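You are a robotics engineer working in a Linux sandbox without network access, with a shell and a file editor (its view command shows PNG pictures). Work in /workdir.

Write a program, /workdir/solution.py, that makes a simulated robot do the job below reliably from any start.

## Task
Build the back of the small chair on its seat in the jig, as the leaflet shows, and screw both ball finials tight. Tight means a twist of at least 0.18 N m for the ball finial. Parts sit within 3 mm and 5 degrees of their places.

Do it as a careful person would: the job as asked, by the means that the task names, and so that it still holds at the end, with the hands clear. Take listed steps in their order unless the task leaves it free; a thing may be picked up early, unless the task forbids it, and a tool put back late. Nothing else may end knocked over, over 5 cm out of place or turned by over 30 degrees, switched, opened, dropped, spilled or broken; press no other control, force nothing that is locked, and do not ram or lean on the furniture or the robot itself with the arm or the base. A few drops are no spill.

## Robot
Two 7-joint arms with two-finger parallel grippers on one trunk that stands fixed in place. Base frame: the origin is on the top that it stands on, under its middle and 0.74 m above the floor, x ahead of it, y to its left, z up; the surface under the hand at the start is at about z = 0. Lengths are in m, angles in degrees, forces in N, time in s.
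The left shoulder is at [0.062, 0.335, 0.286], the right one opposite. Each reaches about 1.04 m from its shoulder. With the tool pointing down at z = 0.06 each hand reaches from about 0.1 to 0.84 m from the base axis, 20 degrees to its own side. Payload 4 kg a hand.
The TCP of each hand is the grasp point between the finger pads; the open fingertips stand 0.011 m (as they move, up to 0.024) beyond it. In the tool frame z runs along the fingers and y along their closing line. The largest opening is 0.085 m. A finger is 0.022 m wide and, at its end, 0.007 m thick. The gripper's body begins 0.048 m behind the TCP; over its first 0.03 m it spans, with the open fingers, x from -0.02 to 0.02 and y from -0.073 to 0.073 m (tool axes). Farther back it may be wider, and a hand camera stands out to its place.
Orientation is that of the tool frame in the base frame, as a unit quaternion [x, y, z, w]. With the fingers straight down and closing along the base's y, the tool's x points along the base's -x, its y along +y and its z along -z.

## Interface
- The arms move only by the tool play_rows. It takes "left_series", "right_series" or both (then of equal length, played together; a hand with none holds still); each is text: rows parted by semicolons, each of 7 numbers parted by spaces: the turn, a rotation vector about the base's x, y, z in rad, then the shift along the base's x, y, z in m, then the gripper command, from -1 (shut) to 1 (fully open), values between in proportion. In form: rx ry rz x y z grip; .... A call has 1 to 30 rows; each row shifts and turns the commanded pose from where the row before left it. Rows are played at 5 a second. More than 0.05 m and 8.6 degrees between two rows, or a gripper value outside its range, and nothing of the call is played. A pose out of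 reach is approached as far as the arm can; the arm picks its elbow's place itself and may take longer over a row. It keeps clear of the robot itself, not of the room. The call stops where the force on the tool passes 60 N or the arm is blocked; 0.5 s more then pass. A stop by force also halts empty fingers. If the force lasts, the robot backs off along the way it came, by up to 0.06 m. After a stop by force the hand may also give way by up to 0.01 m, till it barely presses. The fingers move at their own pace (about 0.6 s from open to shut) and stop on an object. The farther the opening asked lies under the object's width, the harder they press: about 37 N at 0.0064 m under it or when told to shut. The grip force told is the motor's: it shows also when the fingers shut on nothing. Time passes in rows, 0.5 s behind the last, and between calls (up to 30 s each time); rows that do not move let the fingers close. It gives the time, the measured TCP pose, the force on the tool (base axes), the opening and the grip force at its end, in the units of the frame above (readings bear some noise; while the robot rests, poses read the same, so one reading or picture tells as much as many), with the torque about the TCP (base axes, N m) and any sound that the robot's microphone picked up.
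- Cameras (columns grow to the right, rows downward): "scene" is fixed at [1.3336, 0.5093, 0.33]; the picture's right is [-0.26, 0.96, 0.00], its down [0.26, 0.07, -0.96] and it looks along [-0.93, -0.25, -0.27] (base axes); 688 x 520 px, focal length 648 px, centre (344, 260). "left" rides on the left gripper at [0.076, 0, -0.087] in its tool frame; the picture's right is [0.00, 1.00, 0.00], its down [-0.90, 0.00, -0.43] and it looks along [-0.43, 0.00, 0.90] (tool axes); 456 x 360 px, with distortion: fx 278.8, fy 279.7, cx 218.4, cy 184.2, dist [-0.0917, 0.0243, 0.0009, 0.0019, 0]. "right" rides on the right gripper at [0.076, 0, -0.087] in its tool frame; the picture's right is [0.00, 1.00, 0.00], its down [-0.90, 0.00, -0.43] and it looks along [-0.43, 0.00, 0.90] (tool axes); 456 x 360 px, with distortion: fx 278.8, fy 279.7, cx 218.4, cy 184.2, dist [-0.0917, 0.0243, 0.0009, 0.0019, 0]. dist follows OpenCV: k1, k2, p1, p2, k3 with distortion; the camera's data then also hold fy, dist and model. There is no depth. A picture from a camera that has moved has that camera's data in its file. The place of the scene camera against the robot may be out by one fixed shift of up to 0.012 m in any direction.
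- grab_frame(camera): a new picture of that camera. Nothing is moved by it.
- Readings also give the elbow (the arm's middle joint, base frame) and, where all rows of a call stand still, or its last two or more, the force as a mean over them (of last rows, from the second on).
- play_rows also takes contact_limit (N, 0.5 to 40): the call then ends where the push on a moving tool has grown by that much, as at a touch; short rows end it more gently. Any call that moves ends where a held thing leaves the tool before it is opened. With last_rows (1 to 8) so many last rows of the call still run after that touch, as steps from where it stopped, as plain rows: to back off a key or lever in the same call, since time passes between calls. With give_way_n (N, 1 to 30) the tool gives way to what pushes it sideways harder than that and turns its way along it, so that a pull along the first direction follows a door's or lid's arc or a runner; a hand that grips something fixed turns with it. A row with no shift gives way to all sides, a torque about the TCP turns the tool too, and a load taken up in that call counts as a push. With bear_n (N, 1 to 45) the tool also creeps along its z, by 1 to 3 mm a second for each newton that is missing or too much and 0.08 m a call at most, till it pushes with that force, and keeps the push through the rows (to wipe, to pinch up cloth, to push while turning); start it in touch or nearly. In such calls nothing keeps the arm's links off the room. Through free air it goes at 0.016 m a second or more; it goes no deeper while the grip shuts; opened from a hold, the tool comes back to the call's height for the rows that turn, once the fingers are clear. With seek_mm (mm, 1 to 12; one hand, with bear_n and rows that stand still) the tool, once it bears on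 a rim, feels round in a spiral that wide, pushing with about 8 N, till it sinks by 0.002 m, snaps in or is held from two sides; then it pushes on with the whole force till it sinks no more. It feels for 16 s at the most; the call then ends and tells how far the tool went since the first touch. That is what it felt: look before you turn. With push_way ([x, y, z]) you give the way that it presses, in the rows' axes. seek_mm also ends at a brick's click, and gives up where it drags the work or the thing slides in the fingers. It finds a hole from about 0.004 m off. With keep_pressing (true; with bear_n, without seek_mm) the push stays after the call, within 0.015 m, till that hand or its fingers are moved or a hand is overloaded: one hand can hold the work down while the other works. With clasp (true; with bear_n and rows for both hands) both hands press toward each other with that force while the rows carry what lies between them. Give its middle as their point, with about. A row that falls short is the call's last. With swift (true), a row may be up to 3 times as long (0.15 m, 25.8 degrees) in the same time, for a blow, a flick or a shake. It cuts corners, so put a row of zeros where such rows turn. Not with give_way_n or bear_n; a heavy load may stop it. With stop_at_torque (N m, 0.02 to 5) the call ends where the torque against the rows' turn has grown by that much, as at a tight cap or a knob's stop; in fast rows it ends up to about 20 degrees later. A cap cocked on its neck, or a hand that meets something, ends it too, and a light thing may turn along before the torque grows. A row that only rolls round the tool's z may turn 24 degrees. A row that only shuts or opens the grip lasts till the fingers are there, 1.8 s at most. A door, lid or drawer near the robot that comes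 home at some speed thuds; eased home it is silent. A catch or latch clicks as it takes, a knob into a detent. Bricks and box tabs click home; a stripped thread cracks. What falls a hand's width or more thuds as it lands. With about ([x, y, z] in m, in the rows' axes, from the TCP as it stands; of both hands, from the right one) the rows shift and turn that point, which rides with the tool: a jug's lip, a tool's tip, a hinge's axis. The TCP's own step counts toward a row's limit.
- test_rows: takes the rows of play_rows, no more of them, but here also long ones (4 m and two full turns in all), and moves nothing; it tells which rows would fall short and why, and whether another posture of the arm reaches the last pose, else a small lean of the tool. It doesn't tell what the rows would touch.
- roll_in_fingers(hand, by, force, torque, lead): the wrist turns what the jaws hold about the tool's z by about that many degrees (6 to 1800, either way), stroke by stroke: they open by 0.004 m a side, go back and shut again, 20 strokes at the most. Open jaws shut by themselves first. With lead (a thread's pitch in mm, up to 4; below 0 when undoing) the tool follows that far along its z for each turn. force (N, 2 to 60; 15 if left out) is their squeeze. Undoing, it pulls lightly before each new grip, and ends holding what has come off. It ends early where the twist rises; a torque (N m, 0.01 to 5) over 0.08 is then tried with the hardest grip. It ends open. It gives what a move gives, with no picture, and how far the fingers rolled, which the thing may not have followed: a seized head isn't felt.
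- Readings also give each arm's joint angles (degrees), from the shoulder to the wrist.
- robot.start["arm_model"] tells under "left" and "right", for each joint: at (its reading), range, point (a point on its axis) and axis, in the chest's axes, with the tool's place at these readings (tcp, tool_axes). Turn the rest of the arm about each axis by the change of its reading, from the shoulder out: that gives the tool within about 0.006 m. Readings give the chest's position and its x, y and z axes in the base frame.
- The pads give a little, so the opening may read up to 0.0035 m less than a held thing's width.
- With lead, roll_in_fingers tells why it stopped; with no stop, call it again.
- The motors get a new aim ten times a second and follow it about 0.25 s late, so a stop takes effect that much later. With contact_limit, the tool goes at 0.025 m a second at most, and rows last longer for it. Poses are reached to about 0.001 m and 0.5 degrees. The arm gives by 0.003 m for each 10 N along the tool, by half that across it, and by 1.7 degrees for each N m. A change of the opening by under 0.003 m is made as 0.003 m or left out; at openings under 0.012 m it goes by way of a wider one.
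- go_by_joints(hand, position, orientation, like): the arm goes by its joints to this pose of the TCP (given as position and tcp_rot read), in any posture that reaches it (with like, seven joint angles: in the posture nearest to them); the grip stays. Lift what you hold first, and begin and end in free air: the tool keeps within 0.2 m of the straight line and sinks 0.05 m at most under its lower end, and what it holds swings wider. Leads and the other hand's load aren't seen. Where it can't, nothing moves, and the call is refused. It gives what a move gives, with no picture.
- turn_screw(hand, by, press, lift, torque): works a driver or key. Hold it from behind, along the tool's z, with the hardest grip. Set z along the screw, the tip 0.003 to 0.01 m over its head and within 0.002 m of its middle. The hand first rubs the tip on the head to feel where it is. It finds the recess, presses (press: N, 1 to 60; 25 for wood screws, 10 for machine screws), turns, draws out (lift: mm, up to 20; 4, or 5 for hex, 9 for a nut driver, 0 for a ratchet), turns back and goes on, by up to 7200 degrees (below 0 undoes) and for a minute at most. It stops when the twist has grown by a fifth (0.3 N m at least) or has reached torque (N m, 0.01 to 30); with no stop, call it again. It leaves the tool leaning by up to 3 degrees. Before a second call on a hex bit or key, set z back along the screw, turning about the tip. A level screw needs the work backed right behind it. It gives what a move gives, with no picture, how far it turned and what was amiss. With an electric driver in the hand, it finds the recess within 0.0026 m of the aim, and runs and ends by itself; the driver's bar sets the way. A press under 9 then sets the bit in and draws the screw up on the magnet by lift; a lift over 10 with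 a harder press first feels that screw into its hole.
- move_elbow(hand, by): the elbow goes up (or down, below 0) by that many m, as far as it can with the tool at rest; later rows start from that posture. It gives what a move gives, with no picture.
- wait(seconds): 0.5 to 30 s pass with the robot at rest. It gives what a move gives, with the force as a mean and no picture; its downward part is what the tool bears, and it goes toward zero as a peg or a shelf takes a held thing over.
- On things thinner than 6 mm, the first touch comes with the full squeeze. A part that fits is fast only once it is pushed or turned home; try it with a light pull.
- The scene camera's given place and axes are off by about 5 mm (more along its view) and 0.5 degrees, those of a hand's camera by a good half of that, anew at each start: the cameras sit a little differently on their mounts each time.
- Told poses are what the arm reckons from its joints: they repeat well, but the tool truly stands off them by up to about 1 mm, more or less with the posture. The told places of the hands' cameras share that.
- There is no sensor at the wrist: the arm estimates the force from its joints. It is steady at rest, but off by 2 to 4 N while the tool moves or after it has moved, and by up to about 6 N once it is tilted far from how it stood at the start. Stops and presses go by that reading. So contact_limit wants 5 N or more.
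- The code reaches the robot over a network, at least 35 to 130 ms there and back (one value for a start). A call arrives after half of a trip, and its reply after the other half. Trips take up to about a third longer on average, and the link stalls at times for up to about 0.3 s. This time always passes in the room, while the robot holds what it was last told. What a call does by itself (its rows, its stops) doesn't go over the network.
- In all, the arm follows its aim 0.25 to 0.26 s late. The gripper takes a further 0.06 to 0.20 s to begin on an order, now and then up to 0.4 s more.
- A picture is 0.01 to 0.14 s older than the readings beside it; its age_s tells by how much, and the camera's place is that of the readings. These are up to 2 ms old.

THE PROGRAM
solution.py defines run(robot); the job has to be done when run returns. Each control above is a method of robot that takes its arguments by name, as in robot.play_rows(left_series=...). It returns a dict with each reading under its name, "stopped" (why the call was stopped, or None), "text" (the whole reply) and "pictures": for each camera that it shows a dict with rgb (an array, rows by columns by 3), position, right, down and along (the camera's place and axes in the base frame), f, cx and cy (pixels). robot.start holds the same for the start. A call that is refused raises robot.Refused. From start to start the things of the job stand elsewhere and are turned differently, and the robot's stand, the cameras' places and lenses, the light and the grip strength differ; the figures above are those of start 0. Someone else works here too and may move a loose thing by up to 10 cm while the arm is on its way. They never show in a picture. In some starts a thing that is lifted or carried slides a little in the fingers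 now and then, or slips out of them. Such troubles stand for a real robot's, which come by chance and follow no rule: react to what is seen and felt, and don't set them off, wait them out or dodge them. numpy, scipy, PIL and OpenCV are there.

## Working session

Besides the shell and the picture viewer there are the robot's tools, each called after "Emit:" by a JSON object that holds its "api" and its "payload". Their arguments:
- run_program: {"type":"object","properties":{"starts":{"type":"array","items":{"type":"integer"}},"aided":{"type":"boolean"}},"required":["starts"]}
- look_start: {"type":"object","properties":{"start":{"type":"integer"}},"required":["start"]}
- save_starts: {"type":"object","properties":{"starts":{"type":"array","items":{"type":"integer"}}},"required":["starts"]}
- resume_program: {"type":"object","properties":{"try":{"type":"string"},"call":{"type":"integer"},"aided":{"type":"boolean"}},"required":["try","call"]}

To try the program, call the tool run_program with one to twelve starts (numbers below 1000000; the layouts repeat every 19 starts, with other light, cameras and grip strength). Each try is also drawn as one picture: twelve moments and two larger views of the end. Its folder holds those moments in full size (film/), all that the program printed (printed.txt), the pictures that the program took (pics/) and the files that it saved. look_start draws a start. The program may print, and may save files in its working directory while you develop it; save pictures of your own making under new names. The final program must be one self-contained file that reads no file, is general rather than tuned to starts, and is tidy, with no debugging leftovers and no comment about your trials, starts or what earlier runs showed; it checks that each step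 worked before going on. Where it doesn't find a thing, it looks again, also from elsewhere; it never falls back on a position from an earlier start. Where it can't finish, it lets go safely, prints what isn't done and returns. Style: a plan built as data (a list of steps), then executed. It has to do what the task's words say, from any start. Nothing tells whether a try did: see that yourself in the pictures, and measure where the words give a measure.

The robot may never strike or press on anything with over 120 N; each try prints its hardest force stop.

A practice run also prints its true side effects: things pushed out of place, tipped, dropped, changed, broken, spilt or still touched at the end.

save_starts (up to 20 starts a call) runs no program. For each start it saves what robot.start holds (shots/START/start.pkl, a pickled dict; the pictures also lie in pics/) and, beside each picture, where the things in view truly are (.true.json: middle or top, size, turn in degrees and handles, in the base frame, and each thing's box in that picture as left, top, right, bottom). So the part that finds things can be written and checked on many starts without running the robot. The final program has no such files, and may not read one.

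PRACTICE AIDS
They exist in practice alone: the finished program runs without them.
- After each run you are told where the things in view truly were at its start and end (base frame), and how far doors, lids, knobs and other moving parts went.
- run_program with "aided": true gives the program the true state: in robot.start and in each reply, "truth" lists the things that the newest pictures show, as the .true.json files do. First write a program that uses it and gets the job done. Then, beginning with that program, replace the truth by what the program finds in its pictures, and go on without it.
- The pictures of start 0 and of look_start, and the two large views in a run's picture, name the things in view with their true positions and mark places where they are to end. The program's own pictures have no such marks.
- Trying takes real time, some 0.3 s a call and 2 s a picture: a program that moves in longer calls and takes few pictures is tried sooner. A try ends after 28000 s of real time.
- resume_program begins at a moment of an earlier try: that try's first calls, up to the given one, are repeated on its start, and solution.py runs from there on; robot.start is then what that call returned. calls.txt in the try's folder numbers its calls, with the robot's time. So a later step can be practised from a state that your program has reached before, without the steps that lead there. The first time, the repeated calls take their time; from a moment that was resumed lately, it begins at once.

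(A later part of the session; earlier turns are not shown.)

```bash
cd /workdir; cat src/50_find.py src/60_grasp.py src/80_plan.py
```

```text
# -------------------------------------------------------------------------------- finding

def lattice(middle, half, heights, cell):
    steps = np.arange(-half, half, cell)
    return np.stack(np.meshgrid(middle[0] + steps, middle[1] + steps, heights, indexing="ij"), -1)


def votes(views, rate, points, known=()):
    """How the views rate the pixels of these points, summed. What is known, or a hand, has no vote."""
    total = np.zeros(points.shape[:-1], np.float32)
    for view in views:
        pixels, inside = view.project(points)
        columns, rows = np.round(pixels[inside]).astype(int).T
        total[inside] += (rate(view) * ~view.mask([*known, *view.hands], 3))[rows, columns]
    return total


def find_table(views):
    """The space over the table, which is the hull of the largest blue patch."""
    views[0].mount.cast = np.percentile([view.warmth for view in views], 10) + 0.185
    views[0].mount.dusk = np.median(np.concatenate([view.light[view.blue] for view in views])) + 0.15
    points = lattice(np.mean([view.pose[:3, 3] for view in views], axis=0), 1.0, [0.0], 0.01)[:, :, 0]
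    blue = votes(views, lambda view: 1.5 * view.blue - 0.5, points) > 0
    labels, _ = ndimage.label(ndimage.binary_closing(blue, iterations=2))
    patch = points[labels == 1 + np.argmax(np.bincount(labels.ravel(), minlength=2)[1:])] / MM
    if len(patch) < 100:
        raise Setback("the table is not in view")
    return Solid([np.vstack([patch - 50 * Z, patch + 300 * Z])], spacing=1000)


def find_footprint(views, solid, height, shows, table, depth=np.inf):
    """The pose at which a solid's footprint, up to this depth behind its front, stands out best from the table."""
    cell, half = 5 * MM, solid.high[:2]
    points = lattice(table.middle, max(table.high - table.middle), [height], cell)[:, :, 0]
    seen = np.clip(votes(views, lambda view: 1.0 * shows(view) - view.blue, points), -1, 1)
    seen *= table.within(points.reshape(-1, 3), 0).reshape(seen.shape)
    around = lattice((0, 0), cell * round(np.hypot(*half) / cell + 6), [0.0], cell)[:, :, 0]
    best = (-np.inf, None)
    for yaw in range(0, 360, 2):
        local = carry(turn(Z, -yaw), around)[..., :2]
        beyond = np.where(local[..., 1] + half[1] < depth, (np.abs(local) - half).max(-1), np.inf)
        core, rim = (beyond < 0) & (beyond > -0.04), (beyond > 0) & (beyond < 0.02)
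        match = cv2.filter2D(seen, -1, core / core.sum() - rim / rim.sum(), borderType=cv2.BORDER_CONSTANT)
        x, y, _ = points[np.unravel_index(np.argmax(match), match.shape)]
        best = max(best, (match.max(), shift(x, y) @ turn(Z, yaw)), key=lambda option: option[0])
    return best[1]


def find_lumps(views, points, table, jig, known):
    """Clouds of the points at which the views agree on unknown wood, the largest first."""
    def rate(view):
        darker = cv2.morphologyEx(view.light, cv2.MORPH_BLACKHAT, np.ones((41, 41), np.uint8)) > 0.25
        on_jig = np.where(ndimage.binary_dilation(darker, iterations=3), 1.0, -0.6)
        return np.where(view.wood, np.where(view.mask([(JIG, jig)], 3), on_jig, 1.0), -1.5)

    filled = votes(views, rate, points, known) > 1.2
    filled[filled] = (table.within(points[filled], -5 * MM)
                      & ~JIG.within(carry(inverse(jig), points[filled]), 4 * MM))
    labels, count = ndimage.label(ndimage.binary_dilation(filled))
    lumps = [points[filled & (labels == label)] for label in range(1, count + 1)]
    return sorted((lump for lump in lumps if len(lump) > 8), key=len, reverse=True)[:8]


def likenesses(kind, pose):
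    """The poses that take up much the same room: rolled about the long axis, or end for end."""
    middle = shift(*kind.solid.middle)
    rolls = [0] if kind.round else range(0, 360, 90) if kind.axis[0] else range(0, 360 // len(kind.alike), 45)
    return [pose @ middle @ turn(X, flip) @ turn(kind.axis, roll) @ inverse(middle)
            for flip in ((0,) if kind.axis[0] else (0, 180)) for roll in rolls]


def poses_in(kind, lump):
    """The poses in which a part of this kind might make up a lump."""
    middle = lump.mean(0)
    along = np.linalg.svd(lump - middle, full_matrices=False)[2][0]
    low, high = np.percentile((lump - middle) @ along, (0.5, 99.5))
    spare = kind.size.max() - (high - low)
    if not -0.05 < spare < 0.6 * kind.size.max():
        return []
    if kind is FINIAL:
        lines = [(middle, direction) for direction in (Z, *map(heading, range(0, 180, 30)))]
    else:
        slides = (0, -spare / 2, spare / 2) if abs(spare) > 0.015 else (0,)
        lines = [(middle + along * ((low + high) / 2 + slide), along) for slide in slides]
    poses = []
    for centre, direction in lines:
        level = np.cross(Z + 0.01 * X, direction)
        pose = frame(direction, np.cross(direction, level), centre) if kind.axis[0] else frame(level, direction, centre)
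        poses += likenesses(kind, pose @ shift(*-kind.solid.middle))
    return poses


def bedded(kind, pose):
    """The nearest pose in which a part lies on the table or the seat: flat on a side, if it nearly does."""
    sides = kind.beds @ pose[:3, :3].T
    tip = np.cross(sides[np.argmin(sides[:, 2])], -Z)
    middle = shift(*carry(pose, kind.solid.middle))
    flat = middle @ turn(tip * (np.linalg.norm(tip) < 0.06)) @ inverse(middle) @ pose
    lowest = carry(flat, kind.solid.corners)[:, 2].min()
    return raised(flat, min(-lowest, SEAT_TOP * MM - lowest, key=abs))


def merit(found):
    return found.count * (found.quality - 0.45)


def best_fit(views, solid, guesses, slack, others, about=None, reaches=(9, 6, 4, 3, 2, 2)):
    return max((fit(views, solid, guess, slack, others, about, reaches) for guess in guesses),
               key=merit, default=Fit(None, 0.0, 0))


# --------------------------------------------------------------------------------- grasps

HOVER = 0.045  # how far over its grasp a hand stops for a last look

# Where on the pads a part is taken (in mm aside of their middle and behind their tips), and the cost of that.
PAD_SPOTS = [(0, 12, 0), (0, 7, 0.4), (-4, 8, 0.5), (4, 8, 0.5), (0, 4, 1), (-7, 4, 1.5), (7, 4, 1.5),
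             (0, 2.5, 1.5), (-9.3, 1.9, 2.5), (9.3, 1.9, 2.5)]

Grasp = namedtuple("Grasp", "pose width cost")  # the tool's pose in the part's frame
Hold = namedtuple("Hold", "cost grasp pose opening lead")  # a grasp as it is used on a part at this pose


@lru_cache(maxsize=None)
def grasps(kind):
    found = []
    for grip, side, tilt in itertools.product(kind.grips, (1, -1), range(0, 360, 15)):
        along = carry(turn(grip.across, tilt), X if grip.across[2] else Z)
        pose = frame(np.cross(side * grip.across, along), along, np.multiply(grip.point, MM))
        found += [Grasp(pose @ place(-x, 0, bite - fingertip(grip.width)), round(grip.width), grip.cost + cost)
                  for x, bite, cost in PAD_SPOTS]
    return found


@lru_cache(maxsize=None)
def closes(kind, index):
    """Whether the pads alone touch the part in this grasp."""
    grasp = grasps(kind)[index]
    return Room([(kind.solid, shift())]).clear(gripper(grasp.width + 3), grasp.pose, 0)


class Stand:
    """The ways in which a hand, coming straight down, can hold a part at this pose.

    lead tells how far the part has to be lifted from there to be out of its hole, or off its posts.
    Poses of the tool near the shunned ones cost more.
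    """

    def __init__(self, hand, kind, pose, things, shunned):
        room = Room(things)
        lead = next((rise for rise in range(250) if room.clear(kind.solid, raised(pose, rise * MM), -0.3 * MM)), 0)
        self.kind, self.lead = kind, lead * MM * (lead > 2)
        self.room = Room([*things, (kind.solid, pose)])
        self.poses = pose @ np.array(kind.alike)
        self.tools = self.poses[:, None] @ np.array([grasp.pose for grasp in grasps(kind)])
        tilt = np.degrees(np.arccos(np.clip(-self.tools[..., 2, 2], -1, 1)))
        lean = np.degrees(np.arcsin(np.clip(np.abs(self.tools[..., 2, 1]), 0, 1)))
        fair = (tilt < 62) & (lean < 25)
        ease = np.minimum(*(hand.ease(raised(self.tools[fair], height)) for height in (0, self.lead + HOVER)))
        self.costs = np.full(tilt.shape, np.inf)
        self.costs[fair] = np.where(ease > 0, np.clip(1 - ease / 25, 0, 1), np.inf)
        self.costs += (tilt / 30) ** 2 + (lean / 8) ** 2 + [grasp.cost / 2 for grasp in grasps(kind)]
        if kind is POST and self.lead:  # only its square block keeps it from rolling out of line with its hole
            self.costs[:, [grasp.width < 20 for grasp in grasps(kind)]] = np.inf
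        for tool in shunned:
            self.costs += 5 * ((np.linalg.norm(self.tools[..., :3, 3] - tool[:3, 3], axis=-1) < 0.02)
                               & ((self.tools[..., :3, :3] * tool[:3, :3]).sum((-1, -2)) > 2.8))
        self.holds = {}

    def free(self, tool, width, opening, margin):
        shut = tool @ place(0, 0, fingertip(width) - fingertip(opening))
        return all(self.room.clear(gripper(opening), pose, margin) for pose in
                   [shut] + [raised(tool, height) for height in (0.012, 0.025, 0.05, 0.08, 0.12, 0.16, 0.2)])

    def use(self, which, index):
        """The hold that a grasp gives on the part in one of its like turns, or None."""
        if (which, index) not in self.holds:
            grasp, tool, hold = grasps(self.kind)[index], self.tools[which, index], None
            wide, narrow = min(grasp.width + 22, OPEN), grasp.width + 9
            if closes(self.kind, index) and self.free(tool, grasp.width, narrow, 1.4 * MM):
                roomy = self.free(tool, grasp.width, wide, 1.4 * MM)
                ample = roomy and self.room.clear(gripper(wide), raised(tool, 6 * MM), 6 * MM)
                hold = Hold(self.costs[which, index] + 2 - roomy - ample, grasp, self.poses[which],
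                            wide if roomy else narrow, self.lead)
            self.holds[which, index] = hold
        return self.holds[which, index]

    def hold(self, index, before=None):
        """The best use of a grasp here, or None. Turning the part from its pose before costs a little."""
        turning = np.zeros(len(self.poses))
        if before is not None:
            turning = (3 - (self.poses[:, :3, :3] * before[:3, :3]).sum((1, 2))) / 3
        bounds, best = self.costs[:, index] + turning, None
        for which in np.argsort(bounds):
            if bounds[which] >= (best.cost if best else np.inf):
                break
            hold = self.use(which, index)
            if hold and (not best or hold.cost + turning[which] < best.cost):
                best = hold._replace(cost=hold.cost + turning[which])
        return best

    def ranked(self):
        """The holds that can be had here, the likeliest first."""
        bounds = self.costs.min(0)
        return filter(None, map(self.hold, np.argsort(bounds)[:np.isfinite(bounds).sum()]))


Route = namedtuple("Route", "cost take give")
NO_ROUTE = Route(np.inf, None, None)


def route(start, goal, limit=np.inf):
    """The best grasp that serves at both stands, if it costs less than limit."""
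    bounds, best = start.costs.min(0) + goal.costs.min(0), NO_ROUTE
    for index in np.argsort(bounds):
        if bounds[index] >= min(best.cost, limit):
            break
        take = start.hold(index)
        give = take and goal.hold(index, take.pose)
        if give and take.cost + give.cost < min(best.cost, limit):
            best = Route(take.cost + give.cost, take, give)
    return best


def lowest(solid, pose):
    """The middle of the lowest face, edge or corner of a solid."""
    corners = carry(pose, solid.corners)
    return corners[corners[:, 2] < corners[:, 2].min() + 0.5 * MM].mean(0)


def laid_flat(kind, pose):
    """The turn in which a part lies on the long side that is lowest now."""
    sides = [sign * axis for axis in np.eye(3) for sign in (1, -1) if not axis @ kind.axis]
    up = max(sides, key=lambda side: pose[2, :3] @ side)
    return inverse(frame(kind.axis, up, (0, 0, 0)))


def meetings(giver, taker, first, second, spots):
    """Poses of a part at which both hands hold it in these grasps from above, the easiest first."""
    slant = inverse(frame(X + Y, -(first.pose[:3, 2] + second.pose[:3, 2]), (0, 0, 0)))
    poses = np.array([shift(*spot) @ yaw @ slant for spot in spots for yaw in half_turns(24)])
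    ease = np.min([hand.ease(poses @ grasp.pose @ shift(z=-back)) for back in (0, 0.07)
                   for hand, grasp in ((giver, first), (taker, second))], axis=0)
    return poses[np.argsort(-ease)[:np.count_nonzero(ease > 5)]]


# ------------------------------------------------------------------------------- the plan

Step = namedtuple("Step", "title action arguments")

# A part's spot is that of its foot in the jig's frame; for a finial, its thread's length follows. All in mm.
PLAN = [
    Step("find the jig and the parts", Cell.survey, ()),
    Step("first post", Cell.build, (POST, (125, 95, 19))),
    Step("second post", Cell.build, (POST, (-125, 95, 19))),
    Step("lower rail", Cell.build, (RAIL, (0, 95, 71))),
    Step("first spindle", Cell.build, (SPINDLE, (88, 95, 79))),
    Step("second spindle", Cell.build, (SPINDLE, (52, 95, 79))),
    Step("third spindle", Cell.build, (SPINDLE, (-52, 95, 79))),
    Step("fourth spindle", Cell.build, (SPINDLE, (-88, 95, 79))),
    Step("splat", Cell.build, (SPLAT, (0, 95, 79))),
    Step("crest rail", Cell.build, (CREST, (0, 95, 212))),
    Step("first finial", Cell.screw_on, (FINIAL, (125, 95, 242), 6)),
    Step("second finial", Cell.screw_on, (FINIAL, (-125, 95, 242), 6)),
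    Step("look the back over", Cell.check, ()),
]
ATTEMPTS = 8


def carry_out(cell, step):
    for _ in range(ATTEMPTS):
        try:
            cell.let_go()
            step.action(cell, *step.arguments)
            print(f"done: {step.title}")
            return True
        except (Setback, cell.robot.Refused) as setback:
            print(f"{step.title}: {setback}")
    return False


def run(robot):
    cell = Cell(robot)
    left_over = list(itertools.dropwhile(lambda step: carry_out(cell, step), PLAN))
    if left_over:
        print("not done:", ", ".join(step.title for step in left_over))
    try:
        cell.let_go()
        cell.travel(cell.right, cell.wayside)
    except (Setback, robot.Refused) as setback:
        print(f"clearing the hands: {setback}")
```

```bash
cd /workdir; sed -n 1,300p src/70_cell.py
```

```text
# ------------------------------------------------------------------------------- the work

# Where a part may be laid down for a new grasp, in mm in the jig's frame.
ON_SEAT = (0, -40, SEAT_TOP)
LAY_BYS = [(290, 0, 0), (290, 100, 0), (380, 0, 0), (0, 260, 0), ON_SEAT]

# Where a part is tried when it misses its hole: in mm across and along the closing line, the likeliest first.
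# The second round tries the gaps of the first.
PECKS = [sorted(itertools.product(across, along), key=lambda at: math.hypot(at[0], 1.4 * at[1]))
         for across, along in (((0, 2.5, -2.5, 5, -5), (0, 2.5, -2.5)), ((1.25, -1.25, 3.75, -3.75),) * 2)]
ON_RIM = (0, 5.5)  # where it surely misses
SHALLOW = 0.03  # the holes are no deeper than this; the posts are taller
FINE = 1.5 * MM  # rows this short end a touch before a part slips in the fingers


class Part:
    """A part, at rest or in a hand. local is its pose in the tool frame while it is held."""

    def __init__(self, kind, pose, sure=False):
        self.kind, self.hand, self.local, self.built = kind, None, None, False
        self.misses = 0  # how often in a row it was looked for in vain
        self.leave(pose, sure)

    @property
    def pose(self):
        return self.hand.pose @ self.local if self.hand else self.rest

    def join(self, hand, local):
        self.hand, self.local, hand.load = hand, local, self

    def leave(self, pose, sure=False):
        """It rests here now; if that isn't sure, it is looked at before it is touched."""
        if self.kind.round and abs(pose[2, 2]) < 0.95:
            pose = frame(np.cross(Z, pose[:3, 2]), pose[:3, 2], pose[:3, 3])
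        if self.hand:
            self.hand.load = None
        self.hand, self.rest, self.sure, self.lost_at = None, pose, sure, None

    def lose(self):
        spot = carry(self.pose, self.kind.solid.middle)
        self.leave(self.rest)
        self.lost_at = spot

    def off(self, goal):
        """How far it is from a goal: sideways, upward (at its worse end) and in angle."""
        goal = min(goal @ np.array(self.kind.alike), key=lambda pose: apart(pose, self.pose)[1])
        miss = carry(self.pose, self.kind.ends) - carry(goal, self.kind.ends)
        angle = math.degrees(math.acos(min(self.pose[2, 2], 1))) if self.kind.round else apart(goal, self.pose)[1]
        return np.linalg.norm(miss.mean(0)[:2]), miss[np.argmax(np.abs(miss[:, 2])), 2], angle

    def sits(self, goal, thread=0.0):
        """Whether it is in its place, or has no more than its thread to go."""
        sideways, upward, angle = self.off(goal)
        return (sideways < (4.5 if thread else 3) * MM and angle < (12 if thread else 5)
                and -4.5 * MM < upward < 2.5 * MM + thread)


class Cell:
    """The robot and what it knows of its table."""

    def __init__(self, robot):
        self.robot, readings = robot, dict(robot.start)
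        self.hands = self.left, self.right = [Hand(robot, readings, side) for side in ("left", "right")]
        self.body = [(TABLE, shift()), (MAST, shift()), *((COLUMN, shift(*hand.shoulder[:2])) for hand in self.hands)]
        self.fixtures, self.parts, self.shunned, self.unknown = [], [], [], [(UNKNOWN, shift())]
        self.table = self.jig = self.rack = self.lookout = self.taken = None
        self.wayside = shift(*self.right.shoulder[:2] + (0.34, -0.12), 0.4) @ turn(Z, -20) @ turn(X, 180)

    def things(self, *without):
        return [*self.body, *self.fixtures, *((part.kind.solid, part.pose) for part in self.parts
                                              if part not in without and part.lost_at is None)]

    def room(self, hand):
        other = self.right if hand is self.left else self.left
        return Room([*self.things(hand.load), *self.unknown, (other.solid, other.pose)])

    def stand(self, hand, part, pose, *extra):
        return Stand(hand, part.kind, pose, [*self.things(part), (ROUND_MAST, shift()), *extra], self.shunned)

    def travel(self, hand, *goals):
        """Bring a hand to the first goal that it can reach. If need be, the right arm makes way."""
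        def arrives(doglegs):
            room = self.room(hand)
            return any(hand.go(goal, room, doglegs) for goal in goals)

        if abs(hand.read("joint angles")[2]) > 45 and not hand.load:
            hand.unwind(self.room(hand))
        if arrives(False):
            return
        if hand is self.left and not self.right.load and apart(self.right.pose, self.wayside)[0] > 0.01:
            self.travel(self.right, self.wayside)
            if arrives(False):
                return
        if arrives(True):
            return
        hand.unwind(self.room(hand))
        if not (arrives(False) or arrives(True)):
            raise Setback(f"the {hand.side} hand finds no free way")

    # ------------------------------------------------------------------------ looking

    def look(self, hand):
        picture = hand.call("grab_frame", camera=hand.side)["pictures"][hand.side]
        return View(picture, hand.mount, hand.pose, [(each.solid, each.pose) for each in self.hands])

    def look_round(self, hand, points, distance, count, *without):
        views = []
        for _ in range(count):
            self.travel(hand, *hand.viewpoints(points, distance, self.room(hand), self.things(*without), views)[:6])
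            views.append(self.look(hand))
        return views

    def scan(self):
        """Pictures of all that the left arm reaches: from an outer arc, then straight down from an inner."""
        self.travel(self.right, self.wayside)
        foot = self.left.shoulder * (1, 1, 0)
        eyes = [frame(heading(bearing - 90), 0.18 * heading(bearing) - Z, foot + 0.76 * heading(bearing) + 0.46 * Z)
                for bearing in (-12, 6, 24)]
        eyes += [frame(heading(bearing), -Z, foot + 0.48 * heading(bearing) + 0.54 * Z)
                 for bearing in range(38, -89, -21)]
        views = []
        for eye in eyes:
            self.travel(self.left, eye @ inverse(CAMERA))
            views.append(self.look(self.left))
        return views

    def survey(self):
        """Find the jig, the rack, the leaflet and the parts, and learn how the cameras sit."""
        self.fixtures, self.parts, self.unknown = [], [], [(UNKNOWN, shift())]
        views = self.scan()
        self.table = find_table(views)
        jig = find_footprint(views, JIG, 0.02, lambda view: view.wood, self.table)
        jig = best_fit(views, JIG, jig @ np.array(half_turns(4)), (10, 10, 0, 0, 0, 3), []).pose
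        views += self.look_round(self.left, carry(jig, JIG.corners) + 0.03 * Z, 0.42, 4)
        jig = calibrate(views, jig, (5, 5, 0, 0, 0, 1))
        if jig.quality < 0.55:
            raise Setback("the jig with the seat is not to be seen")
        self.jig = jig.pose
        self.fixtures.append((JIG, self.jig))
        self.find_rack(views)
        leaflet = find_footprint(views, LEAFLET, 0.0, lambda view: view.white, self.table, depth=0.04)
        self.fixtures.append((LEAFLET, fit(views, LEAFLET, leaflet, (10, 10, 0, 0, 0, 2), self.things()).pose))
        points = lattice(self.table.middle, max(self.table.high - self.table.middle), (0.008, 0.016), 4 * MM)
        for kind in (RAIL, CREST, FINIAL, FINIAL):
            found = self.search(views, points, kind, [])
            self.parts.append(Part(kind, found[0].pose if found else self.jig))
            if not found:
                self.parts[-1].lose()
        self.unknown = []
        self.post_lookout()

    def find_rack(self, views):
        def stocked(rack):
            return sum(merit(fit(views, kind.solid, rack @ pose, (1, 1, 0, 0, 0, 0), reaches=(3,)))
                       for kind, pose in RACK_HOLES)

        rack = find_footprint(views, RACK, 0.024, lambda view: view.white, self.table)
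        found = max((fit(views, RACK, rack @ quarter, (10, 10, 0, 0, 0, 3)) for quarter in half_turns(4)),
                    key=lambda each: stocked(each.pose))
        self.parts = [Part(kind, found.pose @ pose, sure=True) for kind, pose in RACK_HOLES]
        found = fit(views, RACK, found.pose, (2, 2, 0, 0, 0, 1), self.things())
        if found.quality < 0.55:
            raise Setback("the rack is not to be seen")
        self.rack = found.pose
        self.fixtures.append((RACK, self.rack))
        for part, (_, pose) in zip(self.parts, RACK_HOLES):
            part.rest = self.rack @ pose

    def post_lookout(self):
        """Find the right hand a place from which it sees the chair's back, and learn how its camera sits."""
        room, back = Room(self.things()), carry(self.jig, (0, 0.095, 0.17))
        for aside in sorted(range(-60, 61, 10), key=abs):
            sight = unit(self.jig[:3, :3] @ heading(90 + aside) - 0.36 * Z)
            self.lookout = frame(np.cross(Z, sight), sight, back - 0.4 * sight) @ turn(X, -8) @ inverse(CAMERA)
            if self.right.ease(self.lookout) > 18 and self.right.passes(room, [self.lookout], 0.03):
                break
        else:
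            raise Setback("the right hand has no place to watch from")
        self.stand_back()
        views = self.look_round(self.right, carry(self.jig, JIG.corners) + 0.03 * Z, 0.36, 2)
        self.travel(self.right, self.lookout)
        views.append(self.look(self.right))
        if calibrate(views, self.jig, [0] * 6).quality < 0.5:
            raise Setback("the right camera does not see the jig")

    def search(self, views, points, kind, guesses):
        """Fits of a part of this kind to the guesses and to unknown wood, the best first."""
        known = [thing for thing in self.things() if thing[0] not in (TABLE, JIG, RACK)]
        lumps = find_lumps(views, points, self.table, self.jig, known)
        found = [best_fit(views, kind.solid, poses, [10] * 6, self.things())
                 for poses in [[guess] for guess in guesses] + [poses_in(kind, lump) for lump in lumps]]
        return sorted((each for each in found if each.quality > 0.55 and merit(each) > 15), key=merit, reverse=True)

    def confirm(self, part, goal):
        """Look closely at where a part is thought to be. Tells whether it is there."""
        kind, solid = part.kind, part.kind.solid
        points = carry(part.pose, solid.skin[::len(solid.skin) // 40])
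        views = self.look_round(self.left, points, 0.17 + 0.4 * kind.size.max(), 3, part)
        found = best_fit(views, solid, likenesses(kind, part.pose), [6] * 3 + [10] * 3, self.things(part))
        enough = 0.45 if Part(kind, found.pose).sits(goal) else max(0.65 - 0.03 * part.misses, 0.48)
        if found.quality < enough or found.count < 0.6 * kind.size.max() / solid.spacing:
            part.misses += 1
            part.lose()
            return False
        part.leave(found.pose, sure=True)
        part.misses = 0
        flat = bedded(kind, part.pose)
        if np.abs(carry(flat, solid.corners) - carry(part.pose, solid.corners)).max() < 4 * MM:
            lying = fit(views, solid, flat, (2, 2, 0, 0, 0, 3), self.things(part), shift(*carry(flat, solid.middle)))
            if lying.quality > found.quality - 0.15:
                part.leave(lying.pose, sure=True)
        return True

    def locate(self, part, goal):
        """Find a part: where it was, then round the spot where it was lost, then all over the table."""
        self.travel(self.right, self.wayside)
        if part.lost_at is None and self.confirm(part, goal):
            return
        spot, guesses = part.lost_at * (1, 1, 0) + 0.03 * Z, [part.rest, goal]
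        around = spot + 0.13 * np.array([heading(bearing) for bearing in range(0, 360, 30)])
        for look, points in (
                (lambda: self.look_round(self.left, around, 0.4, 4),
                 lattice(spot, 0.3, np.arange(0.004, 0.15, 0.004), 4 * MM)),
                (self.scan, lattice(self.table.middle, max(self.table.high - self.table.middle),
                                    np.arange(0.005, 0.06, 0.005), 5 * MM))):
            for found in self.search(look(), points, part.kind, guesses)[:2]:
                part.leave(found.pose)
                if self.confirm(part, goal):
                    return
        part.lost_at = spot
        raise Setback(f"the {part.kind.name} is nowhere to be seen")

    def watch(self, part):
        """See with both cameras whether a part has slid or swung in the fingers, by more than they may err."""
        tool, kind = part.hand.pose, part.kind
        down = unit(tool[:3, :3] @ (-tool[2, :3] * (1, 0, 1)))
        guesses = [shift(*down * slide * MM) @ part.pose for slide in range(-5, 50, 5)]
        views = {hand: self.look(hand) for hand in self.hands}
        found = best_fit([*views.values()], kind.solid, guesses, (4, 0, 4, 0, 3, 0),
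                         self.things(part), tool @ place(0, 0, 12), (6, 4, 3, 2, 2))
        moves = carry(found.pose, kind.ends) - carry(part.pose, kind.ends)
        slide = down * (moves.mean(0) @ down)
        if found.quality > 0.5 and np.linalg.norm(moves - slide, axis=1).max() > 4 * MM:
            part.local = inverse(tool) @ found.pose
        elif found.quality > 0.5 and np.linalg.norm(slide) > 3 * MM:
            part.local = inverse(tool) @ shift(*slide) @ part.pose

    def inspect(self, part, goal, thread=0.0):
        """See where a part is that was left at its goal: at a glance, and closely if there is any doubt."""
        self.travel(self.right, self.lookout)
        guesses = [raised(goal, height * MM) for height in (0, 5, 10)]
        found = best_fit([self.look(self.right), self.look(self.left)], part.kind.solid, guesses,
                         (0.5, 0.5, 4, 0.5, 0.5, 0.5), self.things(part), reaches=(4, 3, 2, 2))
        if found.quality > 0.48:
            part.leave(found.pose, sure=True)
        if not (part.sure and part.sits(goal, thread)):
            self.locate(part, goal)

    # ----------------------------------------------------------------------- handling

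    def withdraw(self, hand):
        """Go straight up till the fingers are free to open, and open them."""
        room = self.room(hand)
        for height in np.arange(0.04, 0.3, 0.02):
            high = hand.lifted(hand.aim, hand.aim[2, 3] + height)
            if room.clear(gripper(OPEN), high, 15 * MM):
                break
        hand.move(high, 0.015)
        hand.jaws(OPEN)

    def shut_on(self, hand, part, hold):
        """Close the fingers on a part. They centre and align it, but for what lies in the pads' plane."""
        miss = inverse(hand.pose) @ hold.pose @ hold.grasp.pose
        hand.jaws(0)
        if not -6.5 < hand.width - hold.grasp.width < 4:
            hand.jaws(hold.opening)
            raise Setback(f"the fingers did not close on the {part.kind.name} as they should")
        return shift(miss[0, 3], 0, miss[2, 3]) @ turn(Y * miss[0, 2]) @ inverse(hold.grasp.pose)

    def reach_for(self, hand, part, hold):
        """Bring the open fingers round a part, after a last look that it is still there."""
        hand.jaws(hold.opening)
        self.travel(hand, raised(hold.pose @ hold.grasp.pose, HOVER))
        part.sure = False
        found = fit([self.look(hand)], part.kind.solid, hold.pose, (1, 1, 0.3, 0.3, 0.3, 0.3), self.things(part))
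        if found.count > 15 and (found.quality < 0.4 or apart(found.pose, hold.pose)[0] > 3.5 * MM):
            raise Setback(f"the {part.kind.name} is no longer where it was")
        tool = hold.pose @ hold.grasp.pose
        hand.settle(raised(tool, HOVER), 12 * MM * Z)
        hand.feel(raised(hand.aim, tool[2, 3] - hand.pose[2, 3]), 8)
        if hand.pose[2, 3] - tool[2, 3] > 3 * MM:
            raise Setback(f"the fingers met something over the {part.kind.name}")

    def pick(self, hand, part, hold):
        self.reach_for(hand, part, hold)
        part.join(hand, self.shut_on(hand, part, hold))
        self.taken = hold
        hand.move(raised(hand.aim, hold.lead + 0.02), 0.008)

    def lower(self, hand, part, hold, aside):
```

```bash
cd /workdir; sed -n 300,600p src/70_cell.py
```

```text
    def lower(self, hand, part, hold, aside):
        """Bring a held part down, so far aside of its goal, till it bears. Tells how high it then stands."""
        def height():
            return part.pose[2, 3] - hold.pose[2, 3]

        tool = hold.pose @ inverse(part.local)
        tool[:3, 3] += (aside[0] * np.cross(tool[:3, 1], Z) + aside[1] * tool[:3, 1]) * MM
        over = hand.lifted(tool, tool[2, 3] + hold.lead + min(height() + 4 * MM, HOVER))
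        hand.move(raised(hand.aim, over[2, 3] - hand.aim[2, 3]), 0.008)
        hand.move(over)
        hand.settle(over, part.local[:3, 3])
        hand.feel(raised(hand.aim, -height() - 0.012), *((9, 0.003) if hold.lead > SHALLOW else (6, FINE)))
        if aside is not ON_RIM and 0 < hold.lead < SHALLOW and height() > 1.5 * MM:
            if part.kind is POST:  # held so near its foot, it doesn't swing when it drags
                hand.seek()
            elif height() < hold.lead - 1.2 * MM:
                hand.feel(raised(hand.aim, -height() - 2 * MM), 10, FINE)
        return height()

    def insert(self, hand, part, hold, pecks):
        """Peck round till a part goes in. Each touch on the rim of a shallow hole tells anew how it is held."""
        if not 0 < hold.lead < SHALLOW:
            return any(self.lower(hand, part, hold, aside) < 5 * MM or not hold.lead for aside in pecks)
        for aside in [ON_RIM, *(pecks[:1] if part.kind is POST else pecks), pecks[0]]:
            height = self.lower(hand, part, hold, aside)
            if aside is not ON_RIM and height < 0.45 * hold.lead:
                return True
            part.local = inverse(hand.pose) @ raised(part.pose, hold.lead - height)
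        return False

    def carry_low(self, hand, part, hold):
        """Carry a part low to beside its goal, so that a slip is no long fall.

        What can roll goes behind the jig, away from the table's edge, if there is room.
        """
        def stop(along, back):
            beside = shift(*self.jig[:3, :3] @ (along, back, 0)) @ hold.pose @ inverse(part.local)
            poses = [raised(beside, foot - there[2]) for foot in np.arange(0.05, min(there[2] + 0.02, 0.14), 0.01)]
            return next((pose for pose in poses if hand.ease(pose) > 0 and hand.passes(
                room, raised([pose] * 6, np.arange(6) * 0.04), 14 * MM, SAG)), None)

        here, there = carry(inverse(self.jig), [part.pose[:3, 3], hold.pose[:3, 3]])
        room, corner = self.room(hand), math.copysign(0.21 + part.kind.size[0] / 4, here[0]) - there[0]
        lanes = [[stop(0, -0.12)]]
        if abs(here[0]) > 0.19 or here[1] > there[1]:
            lanes = [[stop(corner, back), stop(0, back)] for back in [0.09] * part.kind.round + [-0.12]]
        for pose in min(lanes, key=lambda lane: lane[-1] is None):
            if pose is not None:
                hand.go(pose, room)

    def put(self, hand, part, hold, watched=False):
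        """Set a held part down, or push it home, and let it go."""
        for pecks in PECKS:
            tool = hold.pose @ inverse(part.local)
            self.travel(hand, hand.lifted(tool, tool[2, 3] + hold.lead + HOVER))
            if watched:
                self.travel(self.right, self.lookout)
                self.watch(part)
            if self.insert(hand, part, hold, pecks):
                break
        else:
            raise Setback(f"the {part.kind.name} does not go in")
        part.leave(hold.pose)
        hand.jaws(hold.opening)
        self.withdraw(hand)

    def free_holes(self, part):
        """The poses that the rack has free for a part."""
        room = Room([thing for thing in self.things(part) if thing[0] is not RACK])
        return [self.rack @ pose for kind, pose in RACK_HOLES
                if kind is part.kind and room.clear(kind.solid, self.rack @ pose, 2 * MM)]

    def lay_bys(self, part, lying, spot):
        """The poses in which a part, turned like this, lies clear at a spot on the table or the seat."""
        solid, room = part.kind.solid, Room(self.things(part))
        lying = lying @ shift(*-solid.middle)
        lying = raised(lying, -carry(lying, solid.corners)[:, 2].min())
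        poses = [self.jig @ place(*spot) @ yaw @ lying for yaw in half_turns(12)]
        return [pose for pose in poses if room.clear(solid, raised(pose, 0.011), 0.01) and (
            np.abs(carry(inverse(self.jig) @ pose, solid.corners)[:, 1]).max() < 0.13 if spot is ON_SEAT
            else self.table.within(carry(pose, solid.corners), -0.04).all())]

    def detour(self, hand, part, end):
        """This hand's way to a stand from which the left can take a part on: a hole in the rack, or a lay-by."""
        start, lying = self.stand(hand, part, part.pose), laid_flat(part.kind, part.pose)
        holes = [self.stand(self.left, part, pose) for pose in self.free_holes(part)]
        way, least = NO_ROUTE, np.inf
        for poses in itertools.chain([self.free_holes(part)], (self.lay_bys(part, lying, spot) for spot in LAY_BYS)):
            for pose in poses:
                first = route(start, self.stand(hand, part, pose), least)
                if first.take:
                    stop = self.stand(self.left, part, pose)
                    onward = min(route(stop, stand, least - first.cost).cost + extra for stand, extra in
                                 [(end, 0)] + [(hole, 10) for hole in holes if not stop.lead])
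                    if first.cost + onward < least:
                        way, least = first, first.cost + onward
            if least < 14:
                break
        return way

    def nudge(self, part):
        """Drag a part that no grasp fits toward the open, under the tips of the shut fingers."""
        hand, solid, room = self.left, part.kind.solid, Room(self.things(part))
        tips = place(0, 0, -fingertip(0))
        above = raised(part.pose @ shift(*solid.middle), 0.2)[:3, 3]
        top = above - Z * solid.depth(carry(inverse(part.pose), above), -part.pose[2:3, :3])
        options = []
        for way in map(heading, range(0, 360, 30)):
            stages = [raised(shift(*way * run * MM) @ part.pose, 3 * MM) for run in (8, 16, 24)]
            if not (all(room.clear(solid, pose, 0) for pose in stages)
                    and self.table.within(carry(stages[-1], solid.middle)[None], -0.03).all()):
                continue
            hold = next(self.stand(hand, part, raised(stages[-1], -3 * MM)).ranked(), None)
            for lean, yaw in itertools.product((25, 0, 45, -25), half_turns(4)):
                tool = frame(way, -Z, top) @ turn(Y, -lean) @ yaw @ tips
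                tool[:3, 3] += top - 3 * MM * way - lowest(gripper(0), tool)
                poses = [raised(tool, height * MM) for height in (-2, 20, 45, 100)] + [shift(*way * 0.03) @ tool]
                if hand.ease(np.array(poses)).min() > 0 and all(room.clear(gripper(0), pose, MM) for pose in poses):
                    options.append(((hold.cost if hold else 30) + abs(lean - 25) / 20, tool, way))
        if not options:
            raise Setback(f"there is no way to grasp the {part.kind.name}")
        _, tool, way = min(options, key=lambda option: option[0])
        hand.jaws(0)
        self.travel(hand, raised(tool, HOVER))
        hand.feel(raised(tool, -4 * MM), 6, FINE)
        hand.feel(raised(shift(*way * 0.03) @ hand.aim, -1.5 * MM), 15, 2 * MM)
        part.leave(shift(*way * 0.02) @ part.pose)
        self.withdraw(hand)

    def roll_over(self, part):
        """Turn a fallen rail by a quarter toward upright: the right hand takes it over and sets it down."""
        kind, (giver, taker) = part.kind, self.hands
        start = self.stand(giver, part, part.pose)
        lying = turn(X, 90) if part.pose[2, 2] < -0.7 else shift()
        rests = [self.stand(taker, part, pose) for pose in self.lay_bys(part, lying, ON_SEAT)]
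        gives = sorted((hold for rest in rests for hold in itertools.islice(rest.ranked(), 40)), key=lambda hold: hold.cost)
        room, spots = Room(self.things(part)), [carry(self.jig, (0, -0.1, z)) for z in (0.17, 0.25)]
        for take, give in itertools.product(itertools.islice(start.ranked(), 12), gives):
            first, second = take.grasp, give.grasp
            if abs(first.pose[:3, 2] @ second.pose[:3, 2]) > 0.3 or not all(
                    Room([(gripper(first.width + 30), first.pose @ shift(z=-away))]).clear(
                        gripper(OPEN), second.pose @ shift(z=-back), 8 * MM)
                    for away, back in ((0, 0), (0, 0.03), (0, 0.06), (0.03, 0), (0.06, 0))):
                continue
            for pose in meetings(giver, taker, first, second, spots):
                if room.clear(kind.solid, pose, 0.04) and all(
                        room.clear(gripper(OPEN), pose @ grasp.pose, 0.02) for grasp in (first, second)):
                    self.hand_over(part, take, pose, give)
                    return True
        return False

    def hand_over(self, part, take, meeting, give):
        giver, taker = self.hands
        self.pick(giver, part, take)
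        self.travel(giver, meeting @ take.grasp.pose)
        self.travel(taker, meeting @ give.grasp.pose @ shift(z=-0.07))
        self.watch(part)
        taker.move(part.pose @ give.grasp.pose @ shift(z=-0.045))
        if taker.feel(part.pose @ give.grasp.pose, 8):
            raise Setback(f"the right hand met the {part.kind.name} too early")
        local = self.shut_on(taker, part, give._replace(pose=part.pose, opening=OPEN))
        giver.load = None
        part.join(taker, local)
        self.taken = give
        giver.jaws(min(take.grasp.width + 30, OPEN))
        giver.move(giver.aim @ shift(z=-0.07), 0.015)
        giver.jaws(OPEN)
        self.stand_back()
        self.put(taker, part, give)

    def stand_back(self):
        self.travel(self.left, self.left.home(45))

    @contextmanager
    def trying(self, part, hold):
        """If what follows fails, other than by a slip, this pose of the tool is shunned from then on."""
        try:
            yield
        except Setback:
            if part.lost_at is None:
                self.shunned.append(hold.pose @ hold.grasp.pose)
            raise

    def shift_part(self, hand, part, way, watched=False):
        with self.trying(part, way.take):
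            self.pick(hand, part, way.take)
        with self.trying(part, way.give):
            if watched:
                self.carry_low(hand, part, way.give)
            self.put(hand, part, way.give, watched)

    def bring(self, part, goal):
        """Take a part to its goal, or, where no grasp serves at both ends, a step nearer."""
        start = self.stand(self.left, part, part.pose, (self.right.solid, self.right.pose))
        end = self.stand(self.left, part, goal, (self.right.solid, self.lookout))
        way = route(start, end)
        if way.take:
            self.shift_part(self.left, part, way, watched=True)
            return True
        self.travel(self.right, self.wayside)
        if part.kind.axis[0] and part.pose[2, 2] < 0.7 and self.roll_over(part):
            return False
        for hand in self.hands:
            way = self.detour(hand, part, end)
            if way.take:
                if hand is self.right:
                    self.stand_back()
                self.shift_part(hand, part, way)
                return False
        part.sure = False
        self.nudge(part)
        return False

    def set_in(self, part, goal, thread=0.0):
        """Get a part to sit at its goal, or by its thread's length over it."""
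        for _ in range(6):
            if not part.sure:
                self.locate(part, goal)
            if part.sits(goal, thread):
                return
            if self.bring(part, raised(goal, thread)):
                self.inspect(part, goal, thread)
        raise Setback(f"the {part.kind.name} does not come to sit in its place")

    # -------------------------------------------------------------------------- steps

    def next_part(self, kind, goal):
        """The loose part of this kind that is to be found again, or else the nearest."""
        return min((part for part in self.parts if part.kind is kind and not part.built),
                   key=lambda part: (part.lost_at is None, apart(part.pose, goal)[0]))

    def build(self, kind, spot):
        goal = self.jig @ place(*spot)
        part = self.next_part(kind, goal)
        self.set_in(part, goal)
        part.leave(goal, sure=True)
        part.built = True

    def screw_on(self, kind, spot, thread):
        goal, hand = self.jig @ place(*spot), self.left
        part = self.next_part(kind, goal)
        self.set_in(part, goal, thread * MM)
        hold = next(self.stand(hand, part, raised(goal, np.clip(part.off(goal)[1], 0, thread * MM))).ranked(), None)
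        if not hold:
            raise Setback(f"the {kind.name} is out of reach")
        with self.trying(part, hold):
            self.reach_for(hand, part, hold)
            tight = hand.screw()
            hand.jaws(hold.opening)
            self.withdraw(hand)
            self.inspect(part, goal)
            if not (tight and part.sits(goal)):
                raise Setback(f"the {kind.name} is not tight")
        part.leave(goal, sure=True)
        part.built = True

    def check(self):
        """Look the whole back over once more."""
        self.travel(self.right, self.wayside)
        views = self.look_round(self.left, np.vstack([carry(part.pose, part.kind.ends) for part in self.parts]), 0.38, 3)
        for part in self.parts:
            found = fit(views, part.kind.solid, part.pose, (1, 1, 3, 1, 1, 1), self.things(part))
            if found.quality < 0.42 or not Part(part.kind, found.pose).sits(part.pose):
                raise Setback(f"a {part.kind.name} is not seen in its place")

    def let_go(self):
        """Empty the hands safely: what they hold goes back to where it came from, or down till it touches."""
        for hand in self.hands:
            part = hand.load
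            try:
                if part:
                    self.put(hand, part, self.taken)
            except (Setback, self.robot.Refused):
                if hand.load:
                    part.lose()
                    hand.feel(raised(hand.aim, -0.3), 8)
                    hand.jaws(round(hand.width) + 10)
            if hand.opening < OPEN:
                self.withdraw(hand)
```

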